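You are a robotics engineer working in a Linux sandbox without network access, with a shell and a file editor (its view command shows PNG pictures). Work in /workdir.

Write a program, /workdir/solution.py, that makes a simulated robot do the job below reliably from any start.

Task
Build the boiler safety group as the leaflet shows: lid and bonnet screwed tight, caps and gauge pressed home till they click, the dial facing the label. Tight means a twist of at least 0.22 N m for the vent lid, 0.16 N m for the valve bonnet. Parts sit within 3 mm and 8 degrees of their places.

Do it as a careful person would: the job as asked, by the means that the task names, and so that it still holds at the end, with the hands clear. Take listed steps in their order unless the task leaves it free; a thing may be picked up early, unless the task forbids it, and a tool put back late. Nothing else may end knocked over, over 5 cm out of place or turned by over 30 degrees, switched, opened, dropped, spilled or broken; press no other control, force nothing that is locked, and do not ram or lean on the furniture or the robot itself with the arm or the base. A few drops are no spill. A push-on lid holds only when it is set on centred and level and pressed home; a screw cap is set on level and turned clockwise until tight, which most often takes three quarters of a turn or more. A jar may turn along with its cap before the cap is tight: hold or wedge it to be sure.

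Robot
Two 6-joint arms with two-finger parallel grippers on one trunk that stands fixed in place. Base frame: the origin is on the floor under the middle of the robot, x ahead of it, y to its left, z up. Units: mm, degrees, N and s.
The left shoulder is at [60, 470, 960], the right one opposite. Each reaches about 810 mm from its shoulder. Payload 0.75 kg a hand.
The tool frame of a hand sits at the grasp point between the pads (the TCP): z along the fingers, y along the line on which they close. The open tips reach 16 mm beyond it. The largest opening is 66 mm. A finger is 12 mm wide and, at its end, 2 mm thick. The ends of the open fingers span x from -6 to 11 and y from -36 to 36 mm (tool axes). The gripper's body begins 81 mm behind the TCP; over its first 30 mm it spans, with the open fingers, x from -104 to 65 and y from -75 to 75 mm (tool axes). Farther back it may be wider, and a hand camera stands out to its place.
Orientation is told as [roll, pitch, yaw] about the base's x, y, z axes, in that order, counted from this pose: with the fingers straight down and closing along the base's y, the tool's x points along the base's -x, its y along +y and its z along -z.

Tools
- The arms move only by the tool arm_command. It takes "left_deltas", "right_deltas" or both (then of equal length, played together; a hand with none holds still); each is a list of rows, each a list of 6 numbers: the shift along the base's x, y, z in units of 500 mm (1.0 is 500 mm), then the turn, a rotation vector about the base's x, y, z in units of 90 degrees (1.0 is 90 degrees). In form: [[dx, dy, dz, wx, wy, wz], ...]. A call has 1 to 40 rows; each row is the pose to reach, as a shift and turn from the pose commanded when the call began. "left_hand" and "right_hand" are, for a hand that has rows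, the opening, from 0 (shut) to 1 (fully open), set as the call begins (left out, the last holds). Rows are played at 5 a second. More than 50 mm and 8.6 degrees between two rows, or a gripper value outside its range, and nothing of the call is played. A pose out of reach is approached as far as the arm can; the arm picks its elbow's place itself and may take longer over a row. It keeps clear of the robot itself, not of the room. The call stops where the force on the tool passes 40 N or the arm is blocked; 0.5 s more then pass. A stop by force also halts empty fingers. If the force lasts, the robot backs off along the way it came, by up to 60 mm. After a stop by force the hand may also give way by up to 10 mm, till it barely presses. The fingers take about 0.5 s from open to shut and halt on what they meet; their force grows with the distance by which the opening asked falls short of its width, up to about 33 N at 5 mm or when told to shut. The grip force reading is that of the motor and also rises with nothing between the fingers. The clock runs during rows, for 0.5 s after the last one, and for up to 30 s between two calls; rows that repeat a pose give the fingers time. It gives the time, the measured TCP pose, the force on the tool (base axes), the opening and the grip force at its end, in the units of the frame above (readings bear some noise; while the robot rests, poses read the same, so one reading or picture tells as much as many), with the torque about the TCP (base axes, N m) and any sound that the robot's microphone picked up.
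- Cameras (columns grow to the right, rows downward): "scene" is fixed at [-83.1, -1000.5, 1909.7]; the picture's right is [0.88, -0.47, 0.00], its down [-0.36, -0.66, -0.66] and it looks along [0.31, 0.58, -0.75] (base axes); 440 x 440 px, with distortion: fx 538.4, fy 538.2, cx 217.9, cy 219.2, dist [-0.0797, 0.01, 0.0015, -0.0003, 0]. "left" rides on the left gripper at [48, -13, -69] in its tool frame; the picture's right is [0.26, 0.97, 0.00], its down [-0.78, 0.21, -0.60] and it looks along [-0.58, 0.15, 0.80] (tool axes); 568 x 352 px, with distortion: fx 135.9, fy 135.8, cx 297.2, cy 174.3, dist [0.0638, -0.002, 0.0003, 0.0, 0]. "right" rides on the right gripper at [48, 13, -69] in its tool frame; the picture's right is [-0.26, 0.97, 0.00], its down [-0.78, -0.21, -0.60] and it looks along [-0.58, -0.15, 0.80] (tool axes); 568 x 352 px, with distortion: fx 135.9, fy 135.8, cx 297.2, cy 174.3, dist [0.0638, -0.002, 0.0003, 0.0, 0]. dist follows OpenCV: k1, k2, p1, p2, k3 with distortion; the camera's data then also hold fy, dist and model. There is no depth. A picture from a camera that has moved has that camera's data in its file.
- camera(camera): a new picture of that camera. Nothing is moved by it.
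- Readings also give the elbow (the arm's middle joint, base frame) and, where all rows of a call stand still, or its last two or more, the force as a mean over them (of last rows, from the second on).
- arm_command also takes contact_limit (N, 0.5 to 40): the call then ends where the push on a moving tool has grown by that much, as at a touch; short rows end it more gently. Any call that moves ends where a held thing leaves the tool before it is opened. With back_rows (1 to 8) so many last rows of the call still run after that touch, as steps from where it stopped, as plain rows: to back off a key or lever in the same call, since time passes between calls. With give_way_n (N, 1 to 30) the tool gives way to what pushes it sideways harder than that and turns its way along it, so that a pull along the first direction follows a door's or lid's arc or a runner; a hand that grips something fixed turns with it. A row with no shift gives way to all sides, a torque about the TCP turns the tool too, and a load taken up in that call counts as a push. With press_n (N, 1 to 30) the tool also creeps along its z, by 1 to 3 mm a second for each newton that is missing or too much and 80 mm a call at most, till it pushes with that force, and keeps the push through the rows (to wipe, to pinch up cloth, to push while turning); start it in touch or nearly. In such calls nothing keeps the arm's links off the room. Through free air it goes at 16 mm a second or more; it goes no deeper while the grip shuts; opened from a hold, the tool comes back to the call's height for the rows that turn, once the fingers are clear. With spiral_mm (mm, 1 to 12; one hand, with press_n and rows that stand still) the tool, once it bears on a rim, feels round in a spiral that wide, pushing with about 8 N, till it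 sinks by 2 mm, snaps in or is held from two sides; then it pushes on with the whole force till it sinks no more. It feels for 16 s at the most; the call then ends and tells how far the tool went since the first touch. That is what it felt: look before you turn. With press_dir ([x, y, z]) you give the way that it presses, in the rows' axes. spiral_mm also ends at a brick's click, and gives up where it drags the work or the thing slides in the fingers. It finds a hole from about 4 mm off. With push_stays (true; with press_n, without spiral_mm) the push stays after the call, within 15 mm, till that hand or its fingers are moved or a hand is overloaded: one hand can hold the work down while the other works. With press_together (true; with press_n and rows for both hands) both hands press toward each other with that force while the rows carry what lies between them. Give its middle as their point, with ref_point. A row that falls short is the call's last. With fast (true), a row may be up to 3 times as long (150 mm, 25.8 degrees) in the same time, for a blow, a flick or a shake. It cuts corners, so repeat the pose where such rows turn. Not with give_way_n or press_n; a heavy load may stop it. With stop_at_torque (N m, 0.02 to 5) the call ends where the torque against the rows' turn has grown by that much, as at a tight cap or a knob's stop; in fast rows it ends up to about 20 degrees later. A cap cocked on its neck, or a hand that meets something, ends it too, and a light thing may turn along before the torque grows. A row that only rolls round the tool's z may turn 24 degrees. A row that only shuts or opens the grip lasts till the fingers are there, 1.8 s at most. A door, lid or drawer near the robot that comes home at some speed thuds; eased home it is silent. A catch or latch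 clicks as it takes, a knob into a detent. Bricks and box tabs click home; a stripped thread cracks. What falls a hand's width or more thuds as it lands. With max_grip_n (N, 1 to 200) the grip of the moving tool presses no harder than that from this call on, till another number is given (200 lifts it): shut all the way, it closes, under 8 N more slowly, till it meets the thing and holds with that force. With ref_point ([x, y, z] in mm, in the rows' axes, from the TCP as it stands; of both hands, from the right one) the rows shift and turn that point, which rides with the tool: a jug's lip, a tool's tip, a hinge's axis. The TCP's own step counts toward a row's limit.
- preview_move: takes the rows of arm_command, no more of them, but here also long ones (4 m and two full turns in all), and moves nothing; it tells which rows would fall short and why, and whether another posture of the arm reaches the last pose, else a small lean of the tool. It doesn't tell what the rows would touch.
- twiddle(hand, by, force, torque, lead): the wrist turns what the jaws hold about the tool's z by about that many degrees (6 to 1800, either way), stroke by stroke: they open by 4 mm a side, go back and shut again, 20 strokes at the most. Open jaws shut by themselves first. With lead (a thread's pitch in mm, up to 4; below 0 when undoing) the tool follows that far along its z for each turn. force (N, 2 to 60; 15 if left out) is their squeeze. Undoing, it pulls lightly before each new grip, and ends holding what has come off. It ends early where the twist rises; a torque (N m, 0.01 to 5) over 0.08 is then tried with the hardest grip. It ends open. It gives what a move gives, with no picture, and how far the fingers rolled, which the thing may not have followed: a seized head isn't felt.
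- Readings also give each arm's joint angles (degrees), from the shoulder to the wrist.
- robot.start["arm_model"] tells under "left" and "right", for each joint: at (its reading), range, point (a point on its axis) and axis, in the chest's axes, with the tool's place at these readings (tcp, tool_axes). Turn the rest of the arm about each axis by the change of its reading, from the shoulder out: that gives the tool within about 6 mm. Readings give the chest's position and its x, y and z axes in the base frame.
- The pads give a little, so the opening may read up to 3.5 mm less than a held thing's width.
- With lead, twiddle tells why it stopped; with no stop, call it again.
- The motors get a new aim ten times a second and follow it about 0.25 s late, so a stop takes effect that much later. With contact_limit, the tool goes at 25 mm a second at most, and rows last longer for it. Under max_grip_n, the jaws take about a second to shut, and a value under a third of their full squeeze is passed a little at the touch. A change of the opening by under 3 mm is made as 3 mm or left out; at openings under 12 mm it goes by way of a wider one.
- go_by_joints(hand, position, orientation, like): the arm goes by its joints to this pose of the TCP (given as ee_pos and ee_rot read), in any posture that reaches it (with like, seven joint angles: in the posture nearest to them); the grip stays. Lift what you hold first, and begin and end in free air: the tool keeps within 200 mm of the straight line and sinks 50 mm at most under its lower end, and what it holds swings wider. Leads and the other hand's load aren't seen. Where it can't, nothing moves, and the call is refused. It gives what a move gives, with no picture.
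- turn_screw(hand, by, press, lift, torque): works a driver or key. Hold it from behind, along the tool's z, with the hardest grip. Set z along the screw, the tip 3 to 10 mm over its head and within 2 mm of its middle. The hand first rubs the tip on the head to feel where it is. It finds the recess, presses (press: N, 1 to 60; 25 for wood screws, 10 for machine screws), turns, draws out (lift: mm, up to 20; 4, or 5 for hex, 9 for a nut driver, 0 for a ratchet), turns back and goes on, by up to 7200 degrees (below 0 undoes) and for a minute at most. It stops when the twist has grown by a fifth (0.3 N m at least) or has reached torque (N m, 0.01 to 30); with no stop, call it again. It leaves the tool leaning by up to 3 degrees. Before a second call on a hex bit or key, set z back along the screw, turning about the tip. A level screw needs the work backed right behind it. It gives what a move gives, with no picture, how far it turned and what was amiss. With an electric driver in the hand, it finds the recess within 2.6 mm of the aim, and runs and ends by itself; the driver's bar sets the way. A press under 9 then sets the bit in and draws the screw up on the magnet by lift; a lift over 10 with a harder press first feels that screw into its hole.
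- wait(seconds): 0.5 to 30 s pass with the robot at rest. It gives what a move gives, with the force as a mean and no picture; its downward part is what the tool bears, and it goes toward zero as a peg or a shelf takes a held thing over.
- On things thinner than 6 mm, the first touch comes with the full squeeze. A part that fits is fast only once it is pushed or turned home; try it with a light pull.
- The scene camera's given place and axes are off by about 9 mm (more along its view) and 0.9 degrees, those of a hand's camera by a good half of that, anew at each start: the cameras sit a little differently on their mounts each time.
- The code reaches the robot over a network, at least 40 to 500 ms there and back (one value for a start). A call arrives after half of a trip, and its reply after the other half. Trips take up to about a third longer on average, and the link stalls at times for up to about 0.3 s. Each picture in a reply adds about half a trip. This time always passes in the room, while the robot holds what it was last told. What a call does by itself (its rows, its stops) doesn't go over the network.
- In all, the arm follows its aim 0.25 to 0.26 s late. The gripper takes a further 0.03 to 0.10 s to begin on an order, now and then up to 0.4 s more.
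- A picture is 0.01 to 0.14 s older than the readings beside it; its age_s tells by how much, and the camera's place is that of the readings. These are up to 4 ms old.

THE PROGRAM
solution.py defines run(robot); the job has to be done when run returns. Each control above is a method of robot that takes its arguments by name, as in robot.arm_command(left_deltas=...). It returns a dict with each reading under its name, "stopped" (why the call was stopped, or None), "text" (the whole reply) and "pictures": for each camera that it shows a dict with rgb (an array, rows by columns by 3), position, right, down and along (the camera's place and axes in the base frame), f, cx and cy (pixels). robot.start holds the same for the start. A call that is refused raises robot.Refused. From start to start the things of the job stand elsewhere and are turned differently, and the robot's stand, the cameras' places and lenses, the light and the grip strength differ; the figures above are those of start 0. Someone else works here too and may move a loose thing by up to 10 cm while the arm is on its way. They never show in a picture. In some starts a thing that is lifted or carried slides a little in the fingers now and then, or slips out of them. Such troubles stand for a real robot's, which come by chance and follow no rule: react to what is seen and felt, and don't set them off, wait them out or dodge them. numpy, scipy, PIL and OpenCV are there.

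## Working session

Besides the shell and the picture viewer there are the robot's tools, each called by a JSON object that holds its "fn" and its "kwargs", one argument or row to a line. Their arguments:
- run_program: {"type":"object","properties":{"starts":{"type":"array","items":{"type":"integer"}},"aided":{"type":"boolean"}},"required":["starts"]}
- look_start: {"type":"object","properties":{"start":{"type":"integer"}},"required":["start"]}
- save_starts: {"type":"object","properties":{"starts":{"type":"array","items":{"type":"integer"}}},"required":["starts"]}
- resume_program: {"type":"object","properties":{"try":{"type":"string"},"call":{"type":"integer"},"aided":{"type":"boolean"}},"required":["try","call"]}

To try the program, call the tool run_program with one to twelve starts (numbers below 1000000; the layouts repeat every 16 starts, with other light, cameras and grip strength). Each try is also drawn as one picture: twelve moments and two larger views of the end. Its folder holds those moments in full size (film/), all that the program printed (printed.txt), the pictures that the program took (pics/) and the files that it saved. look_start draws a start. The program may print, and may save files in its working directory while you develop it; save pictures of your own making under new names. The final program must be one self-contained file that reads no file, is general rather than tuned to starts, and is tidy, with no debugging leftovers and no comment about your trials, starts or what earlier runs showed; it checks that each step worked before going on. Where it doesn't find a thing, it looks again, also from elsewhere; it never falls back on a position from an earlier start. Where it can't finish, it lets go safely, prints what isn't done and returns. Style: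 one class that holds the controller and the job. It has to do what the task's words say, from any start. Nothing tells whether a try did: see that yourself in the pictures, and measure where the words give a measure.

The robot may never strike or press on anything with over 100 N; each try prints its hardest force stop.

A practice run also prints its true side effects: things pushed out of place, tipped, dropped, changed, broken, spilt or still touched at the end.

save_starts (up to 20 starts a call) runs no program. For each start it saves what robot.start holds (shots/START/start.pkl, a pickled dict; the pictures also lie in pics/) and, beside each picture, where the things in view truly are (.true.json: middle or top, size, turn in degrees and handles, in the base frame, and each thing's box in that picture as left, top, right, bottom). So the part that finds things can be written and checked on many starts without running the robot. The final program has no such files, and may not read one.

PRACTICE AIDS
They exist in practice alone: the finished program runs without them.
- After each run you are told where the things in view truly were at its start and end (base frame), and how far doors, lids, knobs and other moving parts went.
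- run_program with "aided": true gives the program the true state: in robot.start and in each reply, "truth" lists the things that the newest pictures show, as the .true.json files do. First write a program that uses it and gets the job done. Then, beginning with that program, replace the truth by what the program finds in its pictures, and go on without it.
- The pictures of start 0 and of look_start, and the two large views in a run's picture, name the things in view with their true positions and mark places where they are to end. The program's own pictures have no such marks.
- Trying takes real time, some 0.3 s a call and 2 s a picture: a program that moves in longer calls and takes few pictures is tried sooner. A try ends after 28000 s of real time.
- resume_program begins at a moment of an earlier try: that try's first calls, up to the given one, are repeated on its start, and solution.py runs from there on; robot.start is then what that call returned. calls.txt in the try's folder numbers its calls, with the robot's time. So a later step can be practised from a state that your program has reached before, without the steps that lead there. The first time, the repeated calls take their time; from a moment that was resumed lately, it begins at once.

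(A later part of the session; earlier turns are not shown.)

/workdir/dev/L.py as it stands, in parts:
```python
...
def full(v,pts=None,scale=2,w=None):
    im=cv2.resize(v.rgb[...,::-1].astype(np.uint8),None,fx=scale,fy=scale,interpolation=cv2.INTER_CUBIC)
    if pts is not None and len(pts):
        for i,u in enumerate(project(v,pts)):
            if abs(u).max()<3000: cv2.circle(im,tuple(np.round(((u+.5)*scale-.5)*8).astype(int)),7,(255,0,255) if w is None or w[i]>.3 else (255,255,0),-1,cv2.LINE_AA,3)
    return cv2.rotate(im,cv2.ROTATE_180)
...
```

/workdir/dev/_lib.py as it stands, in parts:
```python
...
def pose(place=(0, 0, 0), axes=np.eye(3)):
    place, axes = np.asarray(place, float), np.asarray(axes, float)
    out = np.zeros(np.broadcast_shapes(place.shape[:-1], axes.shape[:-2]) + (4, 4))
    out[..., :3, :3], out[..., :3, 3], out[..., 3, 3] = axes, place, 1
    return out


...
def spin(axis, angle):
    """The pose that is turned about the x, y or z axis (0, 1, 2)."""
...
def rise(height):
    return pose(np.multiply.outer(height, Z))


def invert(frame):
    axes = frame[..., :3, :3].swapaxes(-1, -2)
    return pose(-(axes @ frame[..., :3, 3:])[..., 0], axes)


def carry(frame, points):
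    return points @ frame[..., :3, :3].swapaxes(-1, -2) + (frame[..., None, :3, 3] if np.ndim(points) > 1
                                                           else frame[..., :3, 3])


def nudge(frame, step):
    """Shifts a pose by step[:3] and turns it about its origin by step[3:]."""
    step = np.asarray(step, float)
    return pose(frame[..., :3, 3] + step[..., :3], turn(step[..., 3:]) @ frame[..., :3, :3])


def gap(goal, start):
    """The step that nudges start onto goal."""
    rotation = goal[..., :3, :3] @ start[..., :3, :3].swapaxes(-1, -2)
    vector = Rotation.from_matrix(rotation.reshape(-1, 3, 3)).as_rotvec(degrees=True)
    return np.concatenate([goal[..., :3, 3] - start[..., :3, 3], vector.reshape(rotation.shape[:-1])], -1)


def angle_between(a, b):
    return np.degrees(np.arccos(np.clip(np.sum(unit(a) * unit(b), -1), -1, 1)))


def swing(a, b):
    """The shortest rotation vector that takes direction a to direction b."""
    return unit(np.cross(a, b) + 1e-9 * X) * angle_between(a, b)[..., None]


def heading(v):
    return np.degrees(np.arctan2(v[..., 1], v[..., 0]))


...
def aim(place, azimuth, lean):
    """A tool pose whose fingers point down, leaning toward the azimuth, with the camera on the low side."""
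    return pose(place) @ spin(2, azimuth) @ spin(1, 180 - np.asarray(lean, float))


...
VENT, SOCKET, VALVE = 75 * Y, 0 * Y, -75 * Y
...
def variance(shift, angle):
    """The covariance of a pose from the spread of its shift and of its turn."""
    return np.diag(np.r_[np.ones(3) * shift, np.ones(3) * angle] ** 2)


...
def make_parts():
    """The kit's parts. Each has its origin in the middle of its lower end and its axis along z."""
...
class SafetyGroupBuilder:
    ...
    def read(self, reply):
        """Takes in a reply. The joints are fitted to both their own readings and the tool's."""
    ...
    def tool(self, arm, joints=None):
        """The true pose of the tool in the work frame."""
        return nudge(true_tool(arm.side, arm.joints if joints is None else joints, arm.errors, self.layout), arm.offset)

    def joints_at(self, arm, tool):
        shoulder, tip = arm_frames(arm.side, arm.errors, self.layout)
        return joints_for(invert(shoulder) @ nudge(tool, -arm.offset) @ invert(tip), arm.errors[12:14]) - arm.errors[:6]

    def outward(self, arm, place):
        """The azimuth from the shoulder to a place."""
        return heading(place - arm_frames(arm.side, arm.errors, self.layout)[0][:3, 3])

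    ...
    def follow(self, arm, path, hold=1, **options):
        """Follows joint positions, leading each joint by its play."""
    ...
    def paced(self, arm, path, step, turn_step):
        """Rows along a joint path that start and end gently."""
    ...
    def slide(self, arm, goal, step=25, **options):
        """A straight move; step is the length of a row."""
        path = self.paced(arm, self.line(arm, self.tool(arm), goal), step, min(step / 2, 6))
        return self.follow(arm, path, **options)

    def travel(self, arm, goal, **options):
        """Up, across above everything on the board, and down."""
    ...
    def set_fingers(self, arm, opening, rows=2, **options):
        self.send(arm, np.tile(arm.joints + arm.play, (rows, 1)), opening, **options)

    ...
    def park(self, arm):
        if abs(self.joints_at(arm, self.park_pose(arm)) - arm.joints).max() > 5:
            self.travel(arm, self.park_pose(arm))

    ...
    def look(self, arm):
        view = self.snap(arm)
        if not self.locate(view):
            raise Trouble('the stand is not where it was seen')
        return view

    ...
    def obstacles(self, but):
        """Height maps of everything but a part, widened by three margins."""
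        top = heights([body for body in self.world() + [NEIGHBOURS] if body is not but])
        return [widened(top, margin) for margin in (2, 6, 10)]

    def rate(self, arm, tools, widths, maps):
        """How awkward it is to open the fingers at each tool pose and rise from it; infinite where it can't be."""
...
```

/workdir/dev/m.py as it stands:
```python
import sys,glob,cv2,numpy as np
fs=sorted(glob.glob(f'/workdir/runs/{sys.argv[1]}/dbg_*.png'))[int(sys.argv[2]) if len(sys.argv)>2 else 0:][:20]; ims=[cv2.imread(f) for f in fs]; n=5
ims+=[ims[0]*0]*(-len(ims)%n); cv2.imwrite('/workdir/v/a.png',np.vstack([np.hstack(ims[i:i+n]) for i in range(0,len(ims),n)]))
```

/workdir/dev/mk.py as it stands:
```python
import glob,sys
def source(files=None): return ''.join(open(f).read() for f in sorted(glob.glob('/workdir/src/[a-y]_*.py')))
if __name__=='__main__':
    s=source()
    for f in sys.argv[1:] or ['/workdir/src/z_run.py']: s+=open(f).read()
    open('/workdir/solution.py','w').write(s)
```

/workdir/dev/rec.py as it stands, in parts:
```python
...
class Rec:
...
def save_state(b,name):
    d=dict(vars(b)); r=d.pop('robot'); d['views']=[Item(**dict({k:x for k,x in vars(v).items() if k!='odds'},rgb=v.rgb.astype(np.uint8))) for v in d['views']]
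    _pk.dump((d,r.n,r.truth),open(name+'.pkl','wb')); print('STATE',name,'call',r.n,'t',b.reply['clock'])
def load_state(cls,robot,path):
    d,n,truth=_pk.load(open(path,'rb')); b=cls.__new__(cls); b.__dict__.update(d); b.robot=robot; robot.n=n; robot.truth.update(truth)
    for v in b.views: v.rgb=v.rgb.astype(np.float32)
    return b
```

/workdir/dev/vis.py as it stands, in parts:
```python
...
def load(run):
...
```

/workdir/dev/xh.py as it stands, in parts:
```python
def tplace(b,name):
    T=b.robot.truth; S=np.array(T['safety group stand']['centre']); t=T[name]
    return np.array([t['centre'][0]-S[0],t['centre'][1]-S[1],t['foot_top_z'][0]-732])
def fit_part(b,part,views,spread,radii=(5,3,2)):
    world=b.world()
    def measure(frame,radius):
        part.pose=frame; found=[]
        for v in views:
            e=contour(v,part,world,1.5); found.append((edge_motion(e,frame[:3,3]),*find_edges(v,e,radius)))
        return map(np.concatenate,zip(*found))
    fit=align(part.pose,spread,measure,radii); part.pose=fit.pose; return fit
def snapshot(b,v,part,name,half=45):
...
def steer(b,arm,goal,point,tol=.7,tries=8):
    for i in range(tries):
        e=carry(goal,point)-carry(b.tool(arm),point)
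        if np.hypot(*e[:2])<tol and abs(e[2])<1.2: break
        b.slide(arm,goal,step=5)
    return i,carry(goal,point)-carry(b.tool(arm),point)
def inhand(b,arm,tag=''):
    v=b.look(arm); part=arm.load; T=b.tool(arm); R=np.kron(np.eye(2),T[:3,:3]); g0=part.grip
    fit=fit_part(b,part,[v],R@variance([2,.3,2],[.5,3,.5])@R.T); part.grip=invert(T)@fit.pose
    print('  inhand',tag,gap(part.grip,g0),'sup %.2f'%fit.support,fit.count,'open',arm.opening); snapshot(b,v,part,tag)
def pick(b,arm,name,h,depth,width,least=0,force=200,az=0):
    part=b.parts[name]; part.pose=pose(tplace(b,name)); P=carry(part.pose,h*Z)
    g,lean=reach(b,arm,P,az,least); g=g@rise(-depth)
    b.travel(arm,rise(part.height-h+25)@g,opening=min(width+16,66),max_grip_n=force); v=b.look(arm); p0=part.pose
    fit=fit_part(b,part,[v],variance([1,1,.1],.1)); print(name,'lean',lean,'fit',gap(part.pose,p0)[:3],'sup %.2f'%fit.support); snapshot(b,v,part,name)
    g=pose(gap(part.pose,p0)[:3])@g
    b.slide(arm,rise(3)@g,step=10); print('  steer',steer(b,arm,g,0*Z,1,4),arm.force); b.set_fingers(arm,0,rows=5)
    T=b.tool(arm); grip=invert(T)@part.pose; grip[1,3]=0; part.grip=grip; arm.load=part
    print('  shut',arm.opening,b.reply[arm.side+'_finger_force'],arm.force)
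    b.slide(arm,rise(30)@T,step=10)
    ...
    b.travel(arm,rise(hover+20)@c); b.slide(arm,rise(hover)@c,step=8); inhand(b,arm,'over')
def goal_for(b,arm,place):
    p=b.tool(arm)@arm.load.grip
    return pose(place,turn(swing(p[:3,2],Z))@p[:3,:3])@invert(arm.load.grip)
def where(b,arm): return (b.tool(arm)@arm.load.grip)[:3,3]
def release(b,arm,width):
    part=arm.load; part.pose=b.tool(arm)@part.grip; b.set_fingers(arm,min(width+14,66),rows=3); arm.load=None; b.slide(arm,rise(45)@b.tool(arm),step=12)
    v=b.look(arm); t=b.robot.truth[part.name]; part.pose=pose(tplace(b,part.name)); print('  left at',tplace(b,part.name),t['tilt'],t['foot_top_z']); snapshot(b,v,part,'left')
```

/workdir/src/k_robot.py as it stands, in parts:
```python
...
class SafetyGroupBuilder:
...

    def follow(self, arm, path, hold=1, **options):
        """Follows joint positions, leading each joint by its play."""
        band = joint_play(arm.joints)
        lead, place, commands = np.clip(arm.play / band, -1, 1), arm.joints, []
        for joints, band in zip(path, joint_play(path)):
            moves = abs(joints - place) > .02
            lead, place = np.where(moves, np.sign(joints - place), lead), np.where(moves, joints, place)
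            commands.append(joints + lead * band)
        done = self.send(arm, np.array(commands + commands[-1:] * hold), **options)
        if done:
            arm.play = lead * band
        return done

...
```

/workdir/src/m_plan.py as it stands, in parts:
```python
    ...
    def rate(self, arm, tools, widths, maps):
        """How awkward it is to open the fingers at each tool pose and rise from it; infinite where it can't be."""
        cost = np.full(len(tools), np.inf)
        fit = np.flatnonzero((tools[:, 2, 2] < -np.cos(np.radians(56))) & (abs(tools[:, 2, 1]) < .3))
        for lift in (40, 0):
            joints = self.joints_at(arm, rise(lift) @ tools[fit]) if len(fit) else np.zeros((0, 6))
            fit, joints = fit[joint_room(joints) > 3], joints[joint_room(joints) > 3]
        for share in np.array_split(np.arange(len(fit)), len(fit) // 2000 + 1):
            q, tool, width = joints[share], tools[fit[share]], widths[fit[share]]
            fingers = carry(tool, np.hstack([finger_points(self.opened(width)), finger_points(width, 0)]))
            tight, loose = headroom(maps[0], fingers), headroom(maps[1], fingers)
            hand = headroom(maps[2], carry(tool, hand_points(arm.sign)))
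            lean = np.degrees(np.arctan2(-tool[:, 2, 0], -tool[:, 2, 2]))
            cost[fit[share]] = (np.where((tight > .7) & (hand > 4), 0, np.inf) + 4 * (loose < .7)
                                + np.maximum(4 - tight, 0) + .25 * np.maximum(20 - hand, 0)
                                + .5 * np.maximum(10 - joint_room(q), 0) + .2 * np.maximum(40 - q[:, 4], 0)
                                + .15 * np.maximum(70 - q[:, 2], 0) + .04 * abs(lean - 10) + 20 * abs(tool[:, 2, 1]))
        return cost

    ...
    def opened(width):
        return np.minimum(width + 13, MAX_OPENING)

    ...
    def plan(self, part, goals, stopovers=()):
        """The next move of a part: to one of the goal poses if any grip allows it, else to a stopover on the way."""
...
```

```bash
cd /workdir/dev; python - <<'E'
s=open('../src/m_plan.py').read()
s=s.replace("+ .15 * np.maximum(70 - q[:, 2], 0) + .04 * abs(lean - 10) + 20 * abs(tool[:, 2, 1]))","+ .1 * np.maximum(65 - q[:, 2], 0) + ((lean - 12) / 20) ** 2 + 20 * abs(tool[:, 2, 1]))")
open('../src/m_plan.py','w').write(s)
s=open('xh.py').read()
a=s.index("def pick("); b=s.index("def goal_for")
s=s[:a]+'''def truth_all(b):
    for n,p in b.parts.items():
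        if p.pose is None and n in b.robot.truth: p.pose=pose(tplace(b,n))
def pick(b,name,P,yaws=np.arange(0,360,10.)):
    part=b.parts[name]; m=b.plan(part,pose(P)@spin(2,yaws)); arm=m.arm; part.pose=m.start; g=m.start@invert(m.grip)
    for a in b.arms:
        if a is not arm: b.park(a)
    b.travel(arm,rise(40)@g,opening=b.opened(m.width),max_grip_n=part.squeeze); v=b.look(arm); p0=part.pose
    fit=fit_part(b,part,[v],variance([1,1,.1],.1)); print(name,arm.side,'lean %.0f'%angle_between(g[:3,2],-Z),'fit',gap(part.pose,p0)[:3],'sup %.2f'%fit.support); snapshot(b,v,part,name)
    g=part.pose@invert(m.grip)
    b.slide(arm,rise(5)@g,step=10); s1=steer(b,arm,rise(5)@g,0*Z,1,3); s2=steer(b,arm,g,0*Z,1.3,3); b.set_fingers(arm,0,rows=6)
    T=b.tool(arm); grip=invert(T)@part.pose; c=invert(m.grip)[:3,3]; grip=nudge(grip,np.r_[0,0,0,swing(grip[:3,1],m.grip[:3,1])]); grip[1,3]=m.grip[1,3]; part.grip=grip; arm.load=part
    print('  steer',s1[0],s2,'shut',arm.opening,b.reply[arm.side+'_finger_force'],arm.force)
    b.slide(arm,rise(30)@T,step=10); return arm,m
def over(b,arm,m,z,tag='over'):
    g=pose([*m.end[:2,3],z],m.end[:3,:3])@invert(arm.load.grip)
    b.travel(arm,rise(20)@g); b.slide(arm,g,step=8); inhand(b,arm,tag)
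'''+s[b:]
s=s.replace("b.slide(arm,goal,step=5)","b.slide(arm,goal,step=4)")
open('xh.py','w').write(s)
E
cat > x3.py <<'E'

def run(robot):
    r=Rec(robot); b=load_state(SafetyGroupBuilder,r,'/workdir/runs/011_start11/s0.pkl'); b.read(robot.start); b.parts={p.name:p for p in make_parts()}; truth_all(b)
    L,m=pick(b,'float',VENT+88*Z); over(b,L,m,105); pt=L.load.grip[:3,3]
    for off in ((0,4),(0,2.5),(-2.5,0),(0,0)):
        P=VENT+[*off,100.5]; s=steer(b,L,goal_for(b,L,P+3*Z),pt); print('off',off,s)
        for z in (0,-3,-6):
            b.slide(L,goal_for(b,L,P+z*Z),step=3); print('    ',z,where(b,L)-VENT,L.force)
        inhand(b,L,'pushed')
        if off!=(0,0): b.slide(L,goal_for(b,L,P+6*Z),step=4)
    release(b,L,33); save_state(b,'s1')
    L,m=pick(b,'fibre washer',VENT+91*Z); over(b,L,m,105); pt=L.load.grip[:3,3]
    P=VENT+100.5*Z; print(steer(b,L,goal_for(b,L,P+3*Z),pt))
    for z in (0,-3,-6,-9):
        b.slide(L,goal_for(b,L,P+z*Z),step=3); print('    ',z,where(b,L)-VENT,L.force)
    inhand(b,L,'pushed'); release(b,L,50); save_state(b,'s2')
E
python mk.py rec.py xh.py x3.py
```

```text
(no output)
```

{"fn": "resume_program", "kwargs": {
  "try": "011_start11",
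  "call": 20,
  "aided": true
}}

```text
start 11: the program ran to its end; ended at 170 s after 85 calls; force stops 0; side effects: none; picture: runs/012_start11/film.png
truly, at the start (base frame, mm): float middle [473.0, 259.0, 756.0], turned 105.0 degrees; fibre washer middle [533.0, 310.0, 741.0], turned -90.0 degrees; valve spindle middle [458.0, -281.0, 762.0], turned 94.0 degrees; spring middle [644.0, -341.0, 749.0], turned 52.0 degrees; spring collar middle [488.0, -79.0, 736.0], turned 59.0 degrees; vent lid middle [691.0, 344.0, 748.0], turned -55.0 degrees; vent cap middle [619.0, 303.0, 739.0], turned 126.0 degrees; valve bonnet middle [705.0, -204.0, 750.0], turned -11.0 degrees; valve cap middle [434.0, -153.0, 729.0], turned -60.0 degrees; pressure gauge middle [719.0, 210.0, 768.0], turned 59.0 degrees; safety group stand middle [573.0, 20.0, 782.0], turned -90.0 degrees; safety group kit board middle [603.0, 20.0, 735.0], turned -90.0 degrees
truly, at the end (base frame, mm): float middle [573.0, 96.0, 816.0], turned 21.0 degrees; fibre washer middle [573.0, 95.0, 821.0], turned -171.0 degrees; valve spindle middle [458.0, -281.0, 762.0], turned 94.0 degrees; spring middle [644.0, -341.0, 749.0], turned 52.0 degrees; spring collar middle [488.0, -79.0, 736.0], turned 59.0 degrees; vent lid middle [691.0, 344.0, 748.0], turned -55.0 degrees; vent cap middle [619.0, 303.0, 739.0], turned 126.0 degrees; valve bonnet middle [702.0, -221.0, 750.0], turned -96.0 degrees; valve cap middle [434.0, -153.0, 729.0], turned -60.0 degrees; pressure gauge middle [719.0, 210.0, 768.0], turned 59.0 degrees; safety group stand middle [573.0, 20.0, 782.0], turned -90.0 degrees; safety group kit board middle [603.0, 20.0, 735.0], turned -90.0 degrees; leaflet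 middle [900.0, 111.0, 853.0], turned -93.0 degrees
float left lean 25 fit [-0.03  1.35  0.07] sup 0.68
  steer 2 (1, array([-0.34,  1.08, -0.35])) shut 32.3 13.1 [-2.3   1.89  1.3 ]
  inhand over [ 2.32 -0.13 -1.17 -0.01  3.53  0.01] sup 0.50 128 open 32.3
off (0, 4) (5, array([-0.34, -0.28, -0.07]))
     0 [  0.36   1.14 101.87] [-0.9  0.5  1. ]
     -3 [ 0.67  1.45 99.15] [-2.  -1.4  3.1]
     -6 [ 0.05  1.37 98.81] [ 2.91 -3.59  3.6 ]
  inhand pushed [-0.46 -0.01  0.49  0.06  2.68 -0.03] sup 0.45 126 open 32.3
off (0, 2.5) (4, array([ 0.39, -0.47, -0.22]))
     0 [ -0.81   0.32 100.28] [-0.6 -0.3  1.2]
     -3 [ 0.49  2.3  98.32] [-1.6  0.1  2.7]
     -6 [-0.31  1.93 95.03] [ 0.7 -1.   2.2]
  inhand pushed [-1.48 -0.14  0.53 -0.43 -7.14  0.21] sup 0.38 88 open 32.3
off (-2.5, 0) (7, array([ 0.93, -1.65,  0.83]))
     0 [ -2.04  -0.51 102.27] [-1.1  0.8  1.5]
     -3 [-1.12  0.32 98.33] [ 0.9 -0.7  1.3]
     -6 [-1.57  0.81 96.5 ] [ 3.7  -1.79  2.5 ]
  inhand pushed [-0.98  0.11  0.13  0.57 -5.1  -0.21] sup 0.52 94 open 32.3
off (0, 0) (7, array([-1.46,  0.34,  0.71]))
     0 [  0.29  -0.93 103.03] [ 7.82 -5.88 -0.8 ]
     -3 [-0.1   2.1  96.61] [-0.6  1.8  2. ]
     -6 [-0.51  0.79 94.61] [-0.4  1.4  1.9]
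  inhand pushed [-0.81 -0.19 -0.12  0.14 -3.21 -0.04] sup 0.80 94 open 32.3
  left at [ 0. 76. 60.] 0 [792.0, 840.0]
STATE s1 call 79 t 128.4
fibre washer left lean 25 fit [ 0.08  0.72 -0.03] sup 0.82
  steer 0 (2, array([-0.68, -0.02,  0.48])) shut 48.2 7.8 [-2.2  1.5  2.4]
  inhand over [ 1.56 -0.19 -0.15 -0.21  0.19  0.1 ] sup 0.69 128 open 48.2
(7, array([-0.31,  0.94, -1.09]))
     0 [  1.45  -0.95 103.04] [ 0.9 -0.3  1.5]
     -3 [ 0.75  0.21 98.  ] [ 1.2 -0.7  1.7]
     -6 [ 0.82  0.38 95.24] [-2.8   0.79  1.2 ]
     -9 [ 0.72  0.37 93.57] [ 1.6 -0.9  1.7]
  inhand pushed [ 0.19 -0.25  0.74 -0.04 -6.26  0.02] sup 0.48 92 open 48.2
  left at [ 0. 75. 88.] 0 [820.0, 823.0]
STATE s2 call 105 t 169.9
```

```bash
cd /workdir/dev; python m.py 012_start11
```

```text
(no output)
```

View /workdir/v/a.png

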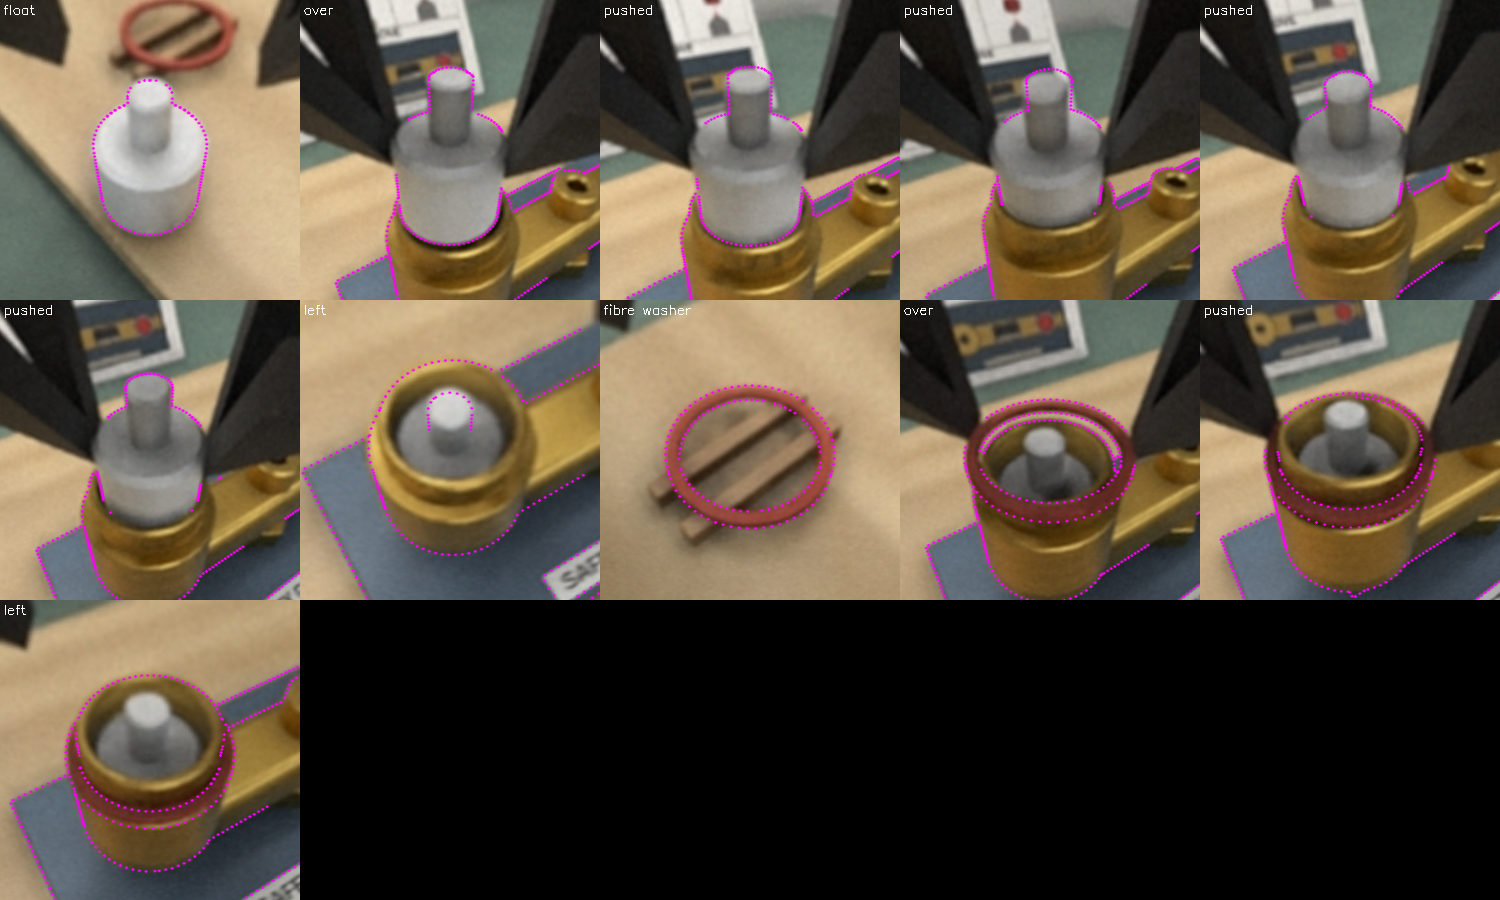

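```bash
cd /workdir/dev; cat >> xh.py <<'E'
def tr(b,name):
    t=b.robot.truth[name]; s=b.robot.truth['safety group stand']; return f"{np.array(t['centre'])-[*s['centre'][:2],732]} yaw {t['yaw']} tilt {t['tilt']} {t['foot_top_z'][0]-732} stand {s['centre'][:2]} {s['yaw']}"
def arcs(b,part,P,width,hold):
    maps=b.obstacles(part); best=None
    for arm in b.arms:
        az=b.outward(arm,P)+np.arange(-150,151,5.)
        for lean in range(0,50,5):
            tools=aim(P+hold*Z,az,lean)@pose((-2.4,0,-6)); c=b.rate(arm,tools,np.full(len(az),width),maps)
            ok=np.r_[False,c<14,False]; e=np.flatnonzero(ok[1:]!=ok[:-1]).reshape(-1,2)
            for i,j in e:
                score=min((j-1-i)*5,140)-lean*.8
                if best is None or score>best[0]: best=(score,arm,lean,az[i],az[j-1])
    return best[1:]
def twist(b,arm,P,angle,down=0,**k):
    T=b.tool(arm); n=int(abs(angle)/3)+2; f=np.linspace(0,1,n+1)[1:]
    tools=pose(P-np.outer(np.minimum(f*4,1),down*Z))@spin(2,angle*f)@pose(-P)@T
    path=b.paced(arm,b.joints_at(arm,tools),20,6); ok=b.follow(arm,path,**k); g=gap(b.tool(arm),T)
    return ok,g[5],(b.tool(arm)@invert(T)@pose(P))[:3,3]-P
E
cat > x3.py <<'E'

def run(robot):
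    r=Rec(robot); b=load_state(SafetyGroupBuilder,r,'/workdir/runs/012_start11/s2.pkl'); b.read(robot.start)
    name='vent lid'; L,m=pick(b,name,VENT+91*Z); over(b,L,m,105); pt=L.load.grip[:3,3]
    P=VENT+100.5*Z; print(steer(b,L,goal_for(b,L,P+3*Z),pt))
    for z in (0,-3,-6,-9,-12):
        b.slide(L,goal_for(b,L,P+z*Z),step=3); print('    ',z,where(b,L)-VENT,L.force,tr(b,name))
        if where(b,L)[2]>P[2]+z+4: break
    inhand(b,L,'pushed'); release(b,L,50); save_state(b,'s3'); part=b.parts[name]
    for i in range(7):
        P=np.r_[VENT[:2],tplace(b,name)[2]]; part.pose=pose(P); arm,lean,a0,a1=arcs(b,part,P,50.2,13)
        g=aim(P+13*Z,a1,lean)@pose((-2.4,0,-6))
        if i==0: print(arm.side,lean,a0,a1); b.travel(arm,rise(30)@g,opening=64)
        b.slide(arm,g,step=10); steer(b,arm,g,np.array([2.4,0,6]),1.5,3); b.set_fingers(arm,0,rows=4,max_grip_n=15)
        print(i,'shut',arm.opening,twist(b,arm,P,a0-a1,1.5),arm.force,b.reply['left_wrist_torque'],tr(b,name), [l for l in b.reply['text'].split('\n') if 'sound' in l or 'micro' in l or 'stop' in l])
        b.set_fingers(arm,64,rows=2); twist(b,arm,P,a1-a0,-3)
    b.slide(arm,rise(40)@b.tool(arm)); b.look(arm); print(tr(b,name))
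E
python mk.py rec.py xh.py x3.py
```

```text
(no output)
```

{"fn": "resume_program", "kwargs": {
  "try": "012_start11",
  "call": 105,
  "aided": true
}}

```text
start 11: the program ran to its end; ended at 339 s after 70 calls; force stops 0; side effects: none; picture: runs/013_start11/film.png
truly, at the start (base frame, mm): float middle [473.0, 259.0, 756.0], turned 105.0 degrees; fibre washer middle [533.0, 310.0, 741.0], turned -90.0 degrees; valve spindle middle [458.0, -281.0, 762.0], turned 94.0 degrees; spring middle [644.0, -341.0, 749.0], turned 52.0 degrees; spring collar middle [488.0, -79.0, 736.0], turned 59.0 degrees; vent lid middle [691.0, 344.0, 748.0], turned -55.0 degrees; vent cap middle [619.0, 303.0, 739.0], turned 126.0 degrees; valve bonnet middle [705.0, -204.0, 750.0], turned -11.0 degrees; valve cap middle [434.0, -153.0, 729.0], turned -60.0 degrees; pressure gauge middle [719.0, 210.0, 768.0], turned 59.0 degrees; safety group stand middle [573.0, 20.0, 782.0], turned -90.0 degrees; safety group kit board middle [603.0, 20.0, 735.0], turned -90.0 degrees
truly, at the end (base frame, mm): fibre washer middle [573.0, 95.0, 821.0], turned -171.0 degrees; valve spindle middle [458.0, -281.0, 762.0], turned 94.0 degrees; spring middle [644.0, -341.0, 749.0], turned 52.0 degrees; spring collar middle [488.0, -79.0, 736.0], turned 59.0 degrees; vent lid middle [573.0, 95.0, 840.0], turned 104.0 degrees; vent cap middle [619.0, 303.0, 739.0], turned 126.0 degrees; valve bonnet middle [702.0, -221.0, 750.0], turned -96.0 degrees; valve cap middle [434.0, -153.0, 729.0], turned -60.0 degrees; pressure gauge middle [719.0, 210.0, 768.0], turned 59.0 degrees; safety group stand middle [573.0, 20.0, 782.0], turned -90.0 degrees; safety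 group kit board middle [603.0, 20.0, 735.0], turned -90.0 degrees; leaflet middle [900.0, 111.0, 853.0], turned -93.0 degrees
vent lid left lean 30 fit [0.37 0.77 0.09] sup 0.73
  steer 2 (2, array([-0.4 , -0.48, -0.31])) shut 49.3 32.3 [ 0.1 -0.8  0. ]
  inhand over [ 1.45 -0.6   0.23  0.21  0.97 -0.13] sup 0.66 78 open 49.1
(7, array([-1.1 ,  1.63, -0.52]))
     0 [  0.5   -1.09 103.03] [-1.   0.5  2.9] [  0.  73. 118.] yaw -107.0 tilt 2 101.0 stand [573.0, 20.0] -90.0
     -3 [ 0.47  0.98 98.34] [-0.3  0.8  0.9] [  0.  75. 113.] yaw -107.0 tilt 3 95.0 stand [573.0, 20.0] -90.0
     -6 [ 0.5   0.12 96.62] [-5.41  4.79 11.8 ] [  0.  75. 111.] yaw -107.0 tilt 0 95.0 stand [573.0, 20.0] -90.0
     -9 [ 0.76  0.1  96.51] [-11.31   6.98  11.4 ] [  0.  75. 111.] yaw -107.0 tilt 0 95.0 stand [573.0, 20.0] -90.0
  inhand pushed [ 0.82  0.28 -0.36  0.32  2.13 -0.21] sup 0.75 85 open 49.1
  left at [ 0. 75. 95.] 0 [827.0, 859.0]
STATE s3 call 134 t 215.4
left 40 -100.75465783156545 24.245342168434547
0 shut 48.2 (True, np.float64(-124.55733174543558), array([ 1.02, -1.19, -0.18])) [-2.6 -1.6 -0.2] [-0.14, -0.12, 0.11] [  0.  75. 111.] yaw 128.0 tilt 0 95.0 stand [573.0, 20.0] -90.0 []
1 shut 48.2 (True, np.float64(-125.07459917998533), array([ 1.34, -1.21, -0.47])) [-8.11  3.29  1.2 ] [-0.07, -0.23, 0.09] [  0.  75. 111.] yaw 3.0 tilt 0 95.0 stand [573.0, 20.0] -90.0 []
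2 shut 49.1 (True, np.float64(-124.98034193405519), array([ 1.46, -0.36, -0.38])) [-6.    2.49  0.2 ] [-0.1, -0.22, 0.13] [  0.  75. 110.] yaw -120.0 tilt 0 94.0 stand [573.0, 20.0] -90.0 []
3 shut 49.3 (True, np.float64(-124.37599774888271), array([ 1.23, -1.3 , -0.03])) [-6.7   2.09  0.5 ] [-0.08, -0.15, 0.12] [  0.  75. 110.] yaw 120.0 tilt 0 94.0 stand [573.0, 20.0] -90.0 []
4 shut 49.4 (True, np.float64(-125.13939840033478), array([ 1.14, -1.11, -0.37])) [-7.1   1.49 -0.5 ] [-0.14, -0.26, 0.14] [  0.  75. 109.] yaw -4.0 tilt 0 93.0 stand [573.0, 20.0] -90.0 []
5 shut 49.7 (True, np.float64(-125.08807684237408), array([ 1.53, -1.04, -0.24])) [-7.9   0.89  1.6 ] [-0.17, -0.2, 0.12] [  0.  75. 109.] yaw -131.0 tilt 0 93.0 stand [573.0, 20.0] -90.0 []
6 shut 49.3 (True, np.float64(-125.3382898234581), array([ 1.65, -1.18, -0.44])) [-5.7   1.19 -0.4 ] [-0.2, -0.21, 0.11] [  0.  75. 108.] yaw 104.0 tilt 0 92.0 stand [573.0, 20.0] -90.0 []
[  0.  75. 108.] yaw 104.0 tilt 0 92.0 stand [573.0, 20.0] -90.0
```

```bash
cd /workdir/dev; cat > x3.py <<'E'

def run(robot):
    r=Rec(robot); b=load_state(SafetyGroupBuilder,r,'/workdir/runs/013_start11/s3.pkl'); b.read(robot.start); r.n=175
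    name='vent lid'; part=b.parts[name]; L=b.arms[0]; L.play=np.zeros(6)
    for i in range(6):
        P=np.r_[VENT[:2],tplace(b,name)[2]]; part.pose=pose(P); arm,lean,a0,a1=arcs(b,part,P,50.2,13)
        g=aim(P+13*Z,a1,lean)@pose((-2.4,0,-6))
        b.slide(arm,g,step=10); steer(b,arm,g,np.array([2.4,0,6]),1.5,3); b.set_fingers(arm,0,rows=4,max_grip_n=(10,10,10,10,15,200)[i])
        for j in range(3):
            s=twist(b,arm,P,(a0-a1)/3,.5); t=r.truth[name]
            print(i,arm.opening,b.reply['left_finger_force'],'%.1f'%s[1],arm.force.round(),b.reply['left_wrist_torque'],t['yaw'],t['foot_top_z'][0]-732,r.truth['safety group stand']['yaw'],[l for l in b.reply['text'].split('\n') if not l.startswith(('left','right','chest','clock'))])
        b.set_fingers(arm,64,rows=2); twist(b,arm,P,a1-a0,-3)
        if i==3: save_state(b,'s4')
    b.slide(arm,rise(40)@b.tool(arm)); b.look(arm); print(tr(b,name))
E
python mk.py rec.py xh.py x3.py
```

```text
(no output)
```

{"fn": "resume_program", "kwargs": {
  "try": "013_start11",
  "call": 175,
  "aided": true
}}

```text
start 11: the program ran to its end; ended at 468 s after 50 calls; force stops 0; side effects: none; picture: runs/014_start11/film.png
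truly, at the start (base frame, mm): float middle [473.0, 259.0, 756.0], turned 105.0 degrees; fibre washer middle [533.0, 310.0, 741.0], turned -90.0 degrees; valve spindle middle [458.0, -281.0, 762.0], turned 94.0 degrees; spring middle [644.0, -341.0, 749.0], turned 52.0 degrees; spring collar middle [488.0, -79.0, 736.0], turned 59.0 degrees; vent lid middle [691.0, 344.0, 748.0], turned -55.0 degrees; vent cap middle [619.0, 303.0, 739.0], turned 126.0 degrees; valve bonnet middle [705.0, -204.0, 750.0], turned -11.0 degrees; valve cap middle [434.0, -153.0, 729.0], turned -60.0 degrees; pressure gauge middle [719.0, 210.0, 768.0], turned 59.0 degrees; safety group stand middle [573.0, 20.0, 782.0], turned -90.0 degrees; safety group kit board middle [603.0, 20.0, 735.0], turned -90.0 degrees
truly, at the end (base frame, mm): fibre washer middle [564.0, 101.0, 821.0], turned -169.0 degrees; valve spindle middle [458.0, -281.0, 762.0], turned 94.0 degrees; spring middle [644.0, -341.0, 749.0], turned 52.0 degrees; spring collar middle [488.0, -79.0, 736.0], turned 59.0 degrees; vent lid middle [564.0, 101.0, 839.0], turned -133.0 degrees; vent cap middle [619.0, 303.0, 739.0], turned 126.0 degrees; valve bonnet middle [701.0, -221.0, 750.0], turned -96.0 degrees; valve cap middle [434.0, -153.0, 729.0], turned -60.0 degrees; pressure gauge middle [718.0, 210.0, 768.0], turned 59.0 degrees; safety group stand middle [567.0, 26.0, 782.0], turned -88.0 degrees; safety group kit board middle [603.0, 20.0, 735.0], turned -90.0 degrees; leaflet middle [900.0, 111.0, 853.0], turned -93.0 degrees; blue thermometer middle [698.0, 524.0, 743.0], turned -90.0 degrees; air vent middle [760.0, 524.0, 762.0], turned -90.0 degrees
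0 48.3 7.8 -41.9 [ 5. -5. -1.] [0.11, 0.14, 0.03] 55.0 92.0 -90.0 []
0 48.2 9.1 -41.6 [-4.  2.  2.] [-0.04, -0.24, 0.15] 16.0 92.0 -90.0 []
0 48.2 9.8 -40.8 [-6.  1.  1.] [-0.11, -0.06, 0.1] -25.0 91.0 -90.0 []
1 48.2 7.6 -39.7 [ 3. -3. -1.] [0.22, 0.08, 0.1] -61.0 91.0 -90.0 []
1 48.2 6.9 -39.9 [-5.  2. -0.] [0.07, -0.28, 0.07] -100.0 91.0 -90.0 []
1 49.4 11.5 -38.8 [-7.  4. -1.] [0.0, -0.21, 0.45] -127.0 91.0 -90.0 []
2 49.0 8.6 -39.8 [ 9. -7. -0.] [0.19, 0.05, 0.14] -127.0 91.0 -90.0 []
2 48.2 9.0 -39.6 [-5.  3.  2.] [0.01, -0.26, 0.21] -130.0 91.0 -90.0 []
2 49.1 10.7 -39.2 [-7.  2.  0.] [-0.07, -0.26, 0.42] -131.0 91.0 -90.0 []
3 47.0 8.4 -39.2 [13. -9.  1.] [0.08, 0.0, 0.27] -131.0 91.0 -89.0 []
3 47.6 9.6 -39.3 [-0. -2.  0.] [-0.08, -0.18, 0.32] -131.0 91.0 -89.0 []
3 46.5 8.2 -41.6 [-4. -0. -0.] [-0.08, -0.07, 0.1] -131.0 91.0 -89.0 []
STATE s4 call 204 t 421.3
4 45.8 15.2 -38.5 [ 14. -12.  -1.] [0.17, -0.04, 0.39] -131.0 91.0 -89.0 []
4 45.8 15.4 -40.6 [-2. -1.  0.] [0.01, -0.23, 0.29] -131.0 91.0 -88.0 []
4 45.2 13.0 -40.3 [-7. -0.  1.] [-0.06, -0.15, 0.36] -131.0 91.0 -88.0 []
5 44.7 27.8 -37.6 [ 19. -14.  -7.] [0.03, -0.02, 0.53] -132.0 91.0 -88.0 []
5 44.4 27.6 -40.5 [-1. -1.  1.] [0.05, -0.21, 0.55] -132.0 91.0 -88.0 []
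5 42.1 30.6 -39.4 [ 4. -7.  3.] [0.11, 0.49, 0.39] -133.0 91.0 -88.0 []
[ -3.  75. 107.] yaw -133.0 tilt 0 91.0 stand [567.0, 26.0] -88.0
```

```bash
cd /workdir/dev; python - <<'E'
s=open('../src/k_robot.py').read()
s=s.replace('''    def follow(self, arm, path, hold=1, **options):
        """Follows joint positions, leading each joint by its play."""''','''    def follow(self, arm, path, hold=1, free=True, **options):
        """Follows joint positions, leading each joint by its play. In free air, what is left over is learnt."""''')
s=s.replace("        if done:\n            arm.play = lead * band","        if done and free:\n            arm.play = lead * band")
open('../src/k_robot.py','w').write(s)
E
cat > x3.py <<'E'

def run(robot):
    global joint_play
    r=Rec(robot); b=load_state(SafetyGroupBuilder,r,'/workdir/runs/013_start11/s3.pkl'); b.read(robot.start); jp=joint_play
    arm=b.arms[0]; P=VENT+150*Z; pt=np.array([2.4,0,6]); G=lambda a: aim(P,a,40)@pose(-pt)
    for gains in ([1,1,1,1,1,1],[0,1,0,0,0,0],[1,.6,0,.5,.5,0],[0,0,0,0,0,0]):
        joint_play=lambda q: jp(q)*gains+1e-6
        b.travel(arm,rise(15)@G(24),opening=64); b.slide(arm,G(24)); s=steer(b,arm,G(24),pt,1,5); print(gains,s); E=[]
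        for a in list(range(24,-100,-20))[:6]:
            b.follow(arm,b.paced(arm,b.joints_at(arm,G(np.linspace(a,a-20,8)[1:])),20,6),free=False)
            e=carry(b.tool(arm),pt)-P; E.append(np.r_[e@spin(2,b.outward(arm,P))[:3,:3]]); 
            print('   ',E[-1].round(1),(arm.joints-b.joints_at(arm,G(a-20))).round(1),arm.joints.round() if gains[3]==1 else '')
E
python mk.py rec.py xh.py x3.py
```

```text
(no output)
```

{"fn": "resume_program", "kwargs": {
  "try": "013_start11",
  "call": 134,
  "aided": true
}}

```text
start 11: the program ran to its end; ended at 312 s after 51 calls; force stops 0; side effects: none; picture: runs/015_start11/film.png
truly, at the start (base frame, mm): float middle [473.0, 259.0, 756.0], turned 105.0 degrees; fibre washer middle [533.0, 310.0, 741.0], turned -90.0 degrees; valve spindle middle [458.0, -281.0, 762.0], turned 94.0 degrees; spring middle [644.0, -341.0, 749.0], turned 52.0 degrees; spring collar middle [488.0, -79.0, 736.0], turned 59.0 degrees; vent lid middle [691.0, 344.0, 748.0], turned -55.0 degrees; vent cap middle [619.0, 303.0, 739.0], turned 126.0 degrees; valve bonnet middle [705.0, -204.0, 750.0], turned -11.0 degrees; valve cap middle [434.0, -153.0, 729.0], turned -60.0 degrees; pressure gauge middle [719.0, 210.0, 768.0], turned 59.0 degrees; safety group stand middle [573.0, 20.0, 782.0], turned -90.0 degrees; safety group kit board middle [603.0, 20.0, 735.0], turned -90.0 degrees
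truly, at the end (base frame, mm): fibre washer middle [573.0, 95.0, 821.0], turned -171.0 degrees; valve spindle middle [458.0, -281.0, 762.0], turned 94.0 degrees; spring middle [644.0, -341.0, 749.0], turned 52.0 degrees; spring collar middle [488.0, -79.0, 736.0], turned 59.0 degrees; vent lid middle [573.0, 95.0, 843.0], turned -106.0 degrees; vent cap middle [619.0, 303.0, 739.0], turned 126.0 degrees; valve bonnet middle [702.0, -221.0, 750.0], turned -96.0 degrees; valve cap middle [434.0, -153.0, 729.0], turned -60.0 degrees; pressure gauge middle [719.0, 210.0, 768.0], turned 59.0 degrees; safety group stand middle [573.0, 20.0, 782.0], turned -90.0 degrees; safety group kit board middle [603.0, 20.0, 735.0], turned -90.0 degrees; leaflet middle [900.0, 111.0, 853.0], turned -93.0 degrees
[1, 1, 1, 1, 1, 1] (4, array([-0.87,  1.79,  1.04]))
    [-0.5  0.4  1. ] [ 0.1 -0.3  0.3 -0.1 -0.2 -0.2] [-44.  45.  61.  37.  52. -69.]
    [-0.4  0.6  0.3] [ 0.1 -0.3  0.6  0.3 -0.7 -0.6] [-40.  40.  72.  27.  35. -46.]
    [0.2 0.4 0.9] [-0.  -0.1  0.2  0.5 -0.4 -0.9] [-35.  38.  76.  -1.  27.  -3.]
    [-1.9  1.  -0.8] [ 0.1 -0.3  0.5  0.2 -0.1 -0.3] [-30.  39.  73. -30.  35.  42.]
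    [-1.2 -0.7  0.8] [ 0.  -0.4  0.8 -0.6 -0.4  0.4] [-27.  45.  62. -41.  52.  66.]
    [-1.3 -0.1 -0.2] [ 0.  -0.2  0.3 -0.   0.1 -0.3] [-24.  57.  40. -41.  74.  78.]
[0, 1, 0, 0, 0, 0] (4, array([0.44, 0.33, 0.89]))
    [ 1.2 -1.3  5. ] [-0.3 -0.1 -0.6  0.5  0.6 -0.2] 
    [ 1.  -0.2  3.8] [-0.1 -0.1 -0.5  0.3  0.6 -0.5] 
    [ 2.  -0.9  3.9] [-0.1  0.  -0.7 -0.2  0.5 -0.1] 
    [-0.8  0.3 -0.3] [-0.1 -0.1  0.   1.1  0.1 -1.3] 
    [-1.3 -0.5 -0.2] [ 0.  -0.2  0.5 -0.4 -0.   0.2] 
    [-1.2 -0.8  0.8] [-0.1 -0.1  0.1  0.1  0.3 -0.6] 
[1, 0.6, 0, 0.5, 0.5, 0] (4, array([ 1.22, -1.14,  1.85]))
    [ 2.8 -0.3  0.1] [-0.   0.7 -1.2 -0.2  0.4  0. ] 
    [ 3.  -0.1  0.7] [ 0.   0.5 -1.2 -0.5  0.5  0.3] 
    [ 2.7 -1.  -0.7] [-0.   0.6 -1.1 -0.5  0.7  0.4] 
    [0.3 0.5 2.6] [ 0.1 -0.2 -0.2  0.1  0.2 -0.5] 
    [ 0.5 -0.9  3.7] [-0.  -0.1 -0.5  0.1  0.5 -0.5] 
    [ 0.9 -0.4  3.6] [ 0.   0.5 -1.5 -0.   1.  -1. ] 
[0, 0, 0, 0, 0, 0] (4, array([-0.1 , -0.36, -0.97]))
    [2.3 0.5 0. ] [ 0.2  0.6 -1.3 -0.7  0.5  0.8] 
    [ 1.7  0.4 -0.4] [ 0.3  0.5 -1.1 -1.8  0.6  1.5] 
    [ 2.5  0.3 -1.1] [ 0.2  0.8 -1.6 -1.3  1.6  0.7] 
    [ 1.2 -0.7 14.3] [ 0.1 -0.9 -1.1  0.3  1.7 -1.4] 
    [ 1.   0.8 15.4] [ 0.2 -0.8 -1.2  0.1  1.6 -1.4] 
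    [ 2.  -0.7 15.7] [ 0.   0.6 -3.9  0.2  2.8 -2.8]
```

```bash
cd /workdir/dev; cat >> xh.py <<'E'
def extra(b): return [l for l in b.reply['text'].split('\n') if not l.startswith(('left','right','chest','clock'))]
def stroke(b,arm,P,h,lean,a0,a1,dz,**k):
    G=aim(P+(h+dz)*Z,np.linspace(a0,a1,int(abs(a1-a0)/3)+2)[1:],lean)@pose((-2.4,0,-6)); T=b.tool(arm)
    ok=b.follow(arm,b.paced(arm,b.joints_at(arm,G),20,k.pop('rate',6)),**k); return ok,round(gap(b.tool(arm),T)[5],1)
def truth_stand(b):
    s=b.robot.truth['safety group stand']; k=b.robot.truth['safety group kit board']['centre']
    return pose([s['centre'][0]-k[0]+30,s['centre'][1]-k[1],0])@spin(2,s['yaw']+90)
E
cat > x3.py <<'E'

def run(robot):
    r=Rec(robot); b=load_state(SafetyGroupBuilder,r,'/workdir/runs/013_start11/s3.pkl'); b.read(robot.start)
    name='vent lid'; part=b.parts[name]; P=VENT+95*Z; part.pose=pose(P); arm,lean,a0,a1=arcs(b,part,P,50.2,13); pt=np.array([2.4,0,6]); tight=0
    b.travel(arm,aim(P+40*Z,a1,lean)@pose(-pt),opening=64)
    for i in range(16):
        P=carry(truth_stand(b),VENT+tplace(b,name)[2]*Z); g=aim(P+13*Z,a1,lean)@pose(-pt)
        b.slide(arm,g,step=10); steer(b,arm,g,pt,1.5,2); F=(15,8,12,20,200)[tight]; b.set_fingers(arm,0,rows=4,max_grip_n=F)
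        s=stroke(b,arm,P,13,lean,a1,a0,-1,free=False,stop_at_torque=.25 if tight<2 else 3); t=r.truth[name]
        print(i,F,arm.opening,b.reply['left_finger_force'],s,arm.force.round(),b.reply['left_wrist_torque'][2],t['yaw'],truth_stand(b)[:2,3],r.truth['safety group stand']['yaw'],extra(b))
        b.set_fingers(arm,64,rows=2); a=heading(b.tool(arm)[:3,2]); a=a1-(a1-a)%360 if (a1-a)%360<300 else a1
        stroke(b,arm,P,13,lean,a,a1,3,rate=8)
        if not s[0] or tight: tight+=1
        if tight==1: save_state(b,'s4')
        if tight==5: break
    b.slide(arm,rise(40)@b.tool(arm)); b.look(arm); print(tr(b,name))
E
python mk.py rec.py xh.py x3.py
```

```text
(no output)
```

{"fn": "resume_program", "kwargs": {
  "try": "013_start11",
  "call": 134,
  "aided": true
}}

```text
start 11: the program ran to its end; ended at 453 s after 86 calls; force stops 0; side effects: none; picture: runs/016_start11/film.png
truly, at the start (base frame, mm): float middle [473.0, 259.0, 756.0], turned 105.0 degrees; fibre washer middle [533.0, 310.0, 741.0], turned -90.0 degrees; valve spindle middle [458.0, -281.0, 762.0], turned 94.0 degrees; spring middle [644.0, -341.0, 749.0], turned 52.0 degrees; spring collar middle [488.0, -79.0, 736.0], turned 59.0 degrees; vent lid middle [691.0, 344.0, 748.0], turned -55.0 degrees; vent cap middle [619.0, 303.0, 739.0], turned 126.0 degrees; valve bonnet middle [705.0, -204.0, 750.0], turned -11.0 degrees; valve cap middle [434.0, -153.0, 729.0], turned -60.0 degrees; pressure gauge middle [719.0, 210.0, 768.0], turned 59.0 degrees; safety group stand middle [573.0, 20.0, 782.0], turned -90.0 degrees; safety group kit board middle [603.0, 20.0, 735.0], turned -90.0 degrees
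truly, at the end (base frame, mm): fibre washer middle [545.0, 110.0, 821.0], turned -164.0 degrees; valve spindle middle [457.0, -280.0, 762.0], turned 94.0 degrees; spring middle [643.0, -340.0, 749.0], turned 52.0 degrees; spring collar middle [487.0, -78.0, 736.0], turned 59.0 degrees; vent lid middle [545.0, 111.0, 839.0], turned -114.0 degrees; vent cap middle [618.0, 304.0, 739.0], turned 126.0 degrees; valve bonnet middle [701.0, -221.0, 750.0], turned -96.0 degrees; valve cap middle [434.0, -153.0, 729.0], turned -60.0 degrees; pressure gauge middle [718.0, 211.0, 768.0], turned 59.0 degrees; safety group stand middle [554.0, 36.0, 782.0], turned -83.0 degrees; safety group kit board middle [602.0, 21.0, 735.0], turned -90.0 degrees; leaflet middle [900.0, 111.0, 853.0], turned -93.0 degrees
0 15 48.2 15.1 (True, np.float64(-124.7)) [-3. -1. -2.] 0.18 127.0 [0. 0.] -90.0 []
1 15 48.0 15.5 (True, np.float64(-124.5)) [-5.  1. -2.] 0.15 4.0 [0. 0.] -90.0 []
2 15 48.2 12.5 (True, np.float64(-124.6)) [-3. -0.  1.] 0.15 -115.0 [-1.  0.] -90.0 []
3 15 48.2 14.2 (True, np.float64(-124.6)) [-4. -0. -0.] 0.14 124.0 [-1.  0.] -90.0 []
4 15 48.2 14.2 (True, np.float64(-125.2)) [-6.  2. -1.] 0.11 3.0 [-1.  0.] -90.0 []
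5 15 48.2 13.4 (True, np.float64(-124.9)) [-5.  1.  0.] 0.17 -116.0 [-1.  0.] -90.0 []
6 15 48.2 13.5 (True, np.float64(-125.1)) [-3. -1. -1.] 0.13 124.0 [-1.  1.] -90.0 []
7 15 48.2 14.6 (True, np.float64(-123.6)) [-1. -2.  1.] 0.13 6.0 [-1.  1.] -90.0 []
8 15 48.2 15.3 (True, np.float64(-123.8)) [-7.  1.  1.] 0.31 -112.0 [-1.  1.] -90.0 []
9 15 46.3 14.8 (False, np.float64(-31.1)) [1. 0. 0.] -0.08 -113.0 [-3.  3.] -89.0 ['stopped in row 7 (left hand): the torque grew by the amount asked; the commanded pose is now the measured one']
STATE s4 call 193 t 383.6
10 8 48.9 6.8 (False, np.float64(-51.5)) [ 2. -2.  1.] -0.07 -113.0 [-3.  3.] -89.0 ['stopped in row 10 (left hand): the torque grew by the amount asked; the commanded pose is now the measured one']
11 12 48.0 12.9 (True, np.float64(-125.4)) [-4. -2. -2.] 0.18 -114.0 [-5.  5.] -88.0 []
12 20 42.6 17.1 (True, np.float64(-125.4)) [-12.  -0.   3.] 0.34 -114.0 [-12.  10.] -85.0 []
13 200 42.7 29.2 (True, np.float64(-125.3)) [-8. -2.  2.] 0.44 -114.0 [-18.  15.] -83.0 []
[ -9.  75. 107.] yaw -114.0 tilt 0 91.0 stand [554.0, 36.0] -83.0
```

```bash
cd /workdir/dev; cat > x3.py <<'E'

def run(robot):
    r=Rec(robot); b=load_state(SafetyGroupBuilder,r,'/workdir/runs/016_start11/s4.pkl'); b.read(robot.start)
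    name='vent lid'; part=b.parts[name]; arm=b.arms[0]; lean=40; pt=np.array([2.4,0,6]); a1=0
    for i,lim in enumerate((.2,.3,.45,None)):
        P=carry(truth_stand(b),VENT+91*Z); g=aim(P+13*Z,a1,lean)@pose(-pt)
        b.slide(arm,g,step=10); steer(b,arm,g,pt,1,3); b.set_fingers(arm,0,rows=4,max_grip_n=200); print('shut',arm.opening,arm.force,b.reply['left_wrist_torque'])
        for j in range(1 if lim else 8):
            if lim: s=stroke(b,arm,P,13,lean,a1,a1-40,0,free=False,stop_at_torque=lim,rate=2)
            else: s=stroke(b,arm,P,13,lean,a1-2*j,a1-2*j-2,0,free=False,rate=2)
            t=r.truth[name]; print(lim,arm.opening,s,arm.force.round(),b.reply['left_wrist_torque'],t['yaw'],truth_stand(b)[:2,3],r.truth['safety group stand']['yaw'],[e[:20] for e in extra(b)])
        b.set_fingers(arm,64,rows=2)
    b.slide(arm,rise(40)@b.tool(arm)); b.look(arm); print(tr(b,name))
E
python mk.py rec.py xh.py x3.py
```

```text
(no output)
```

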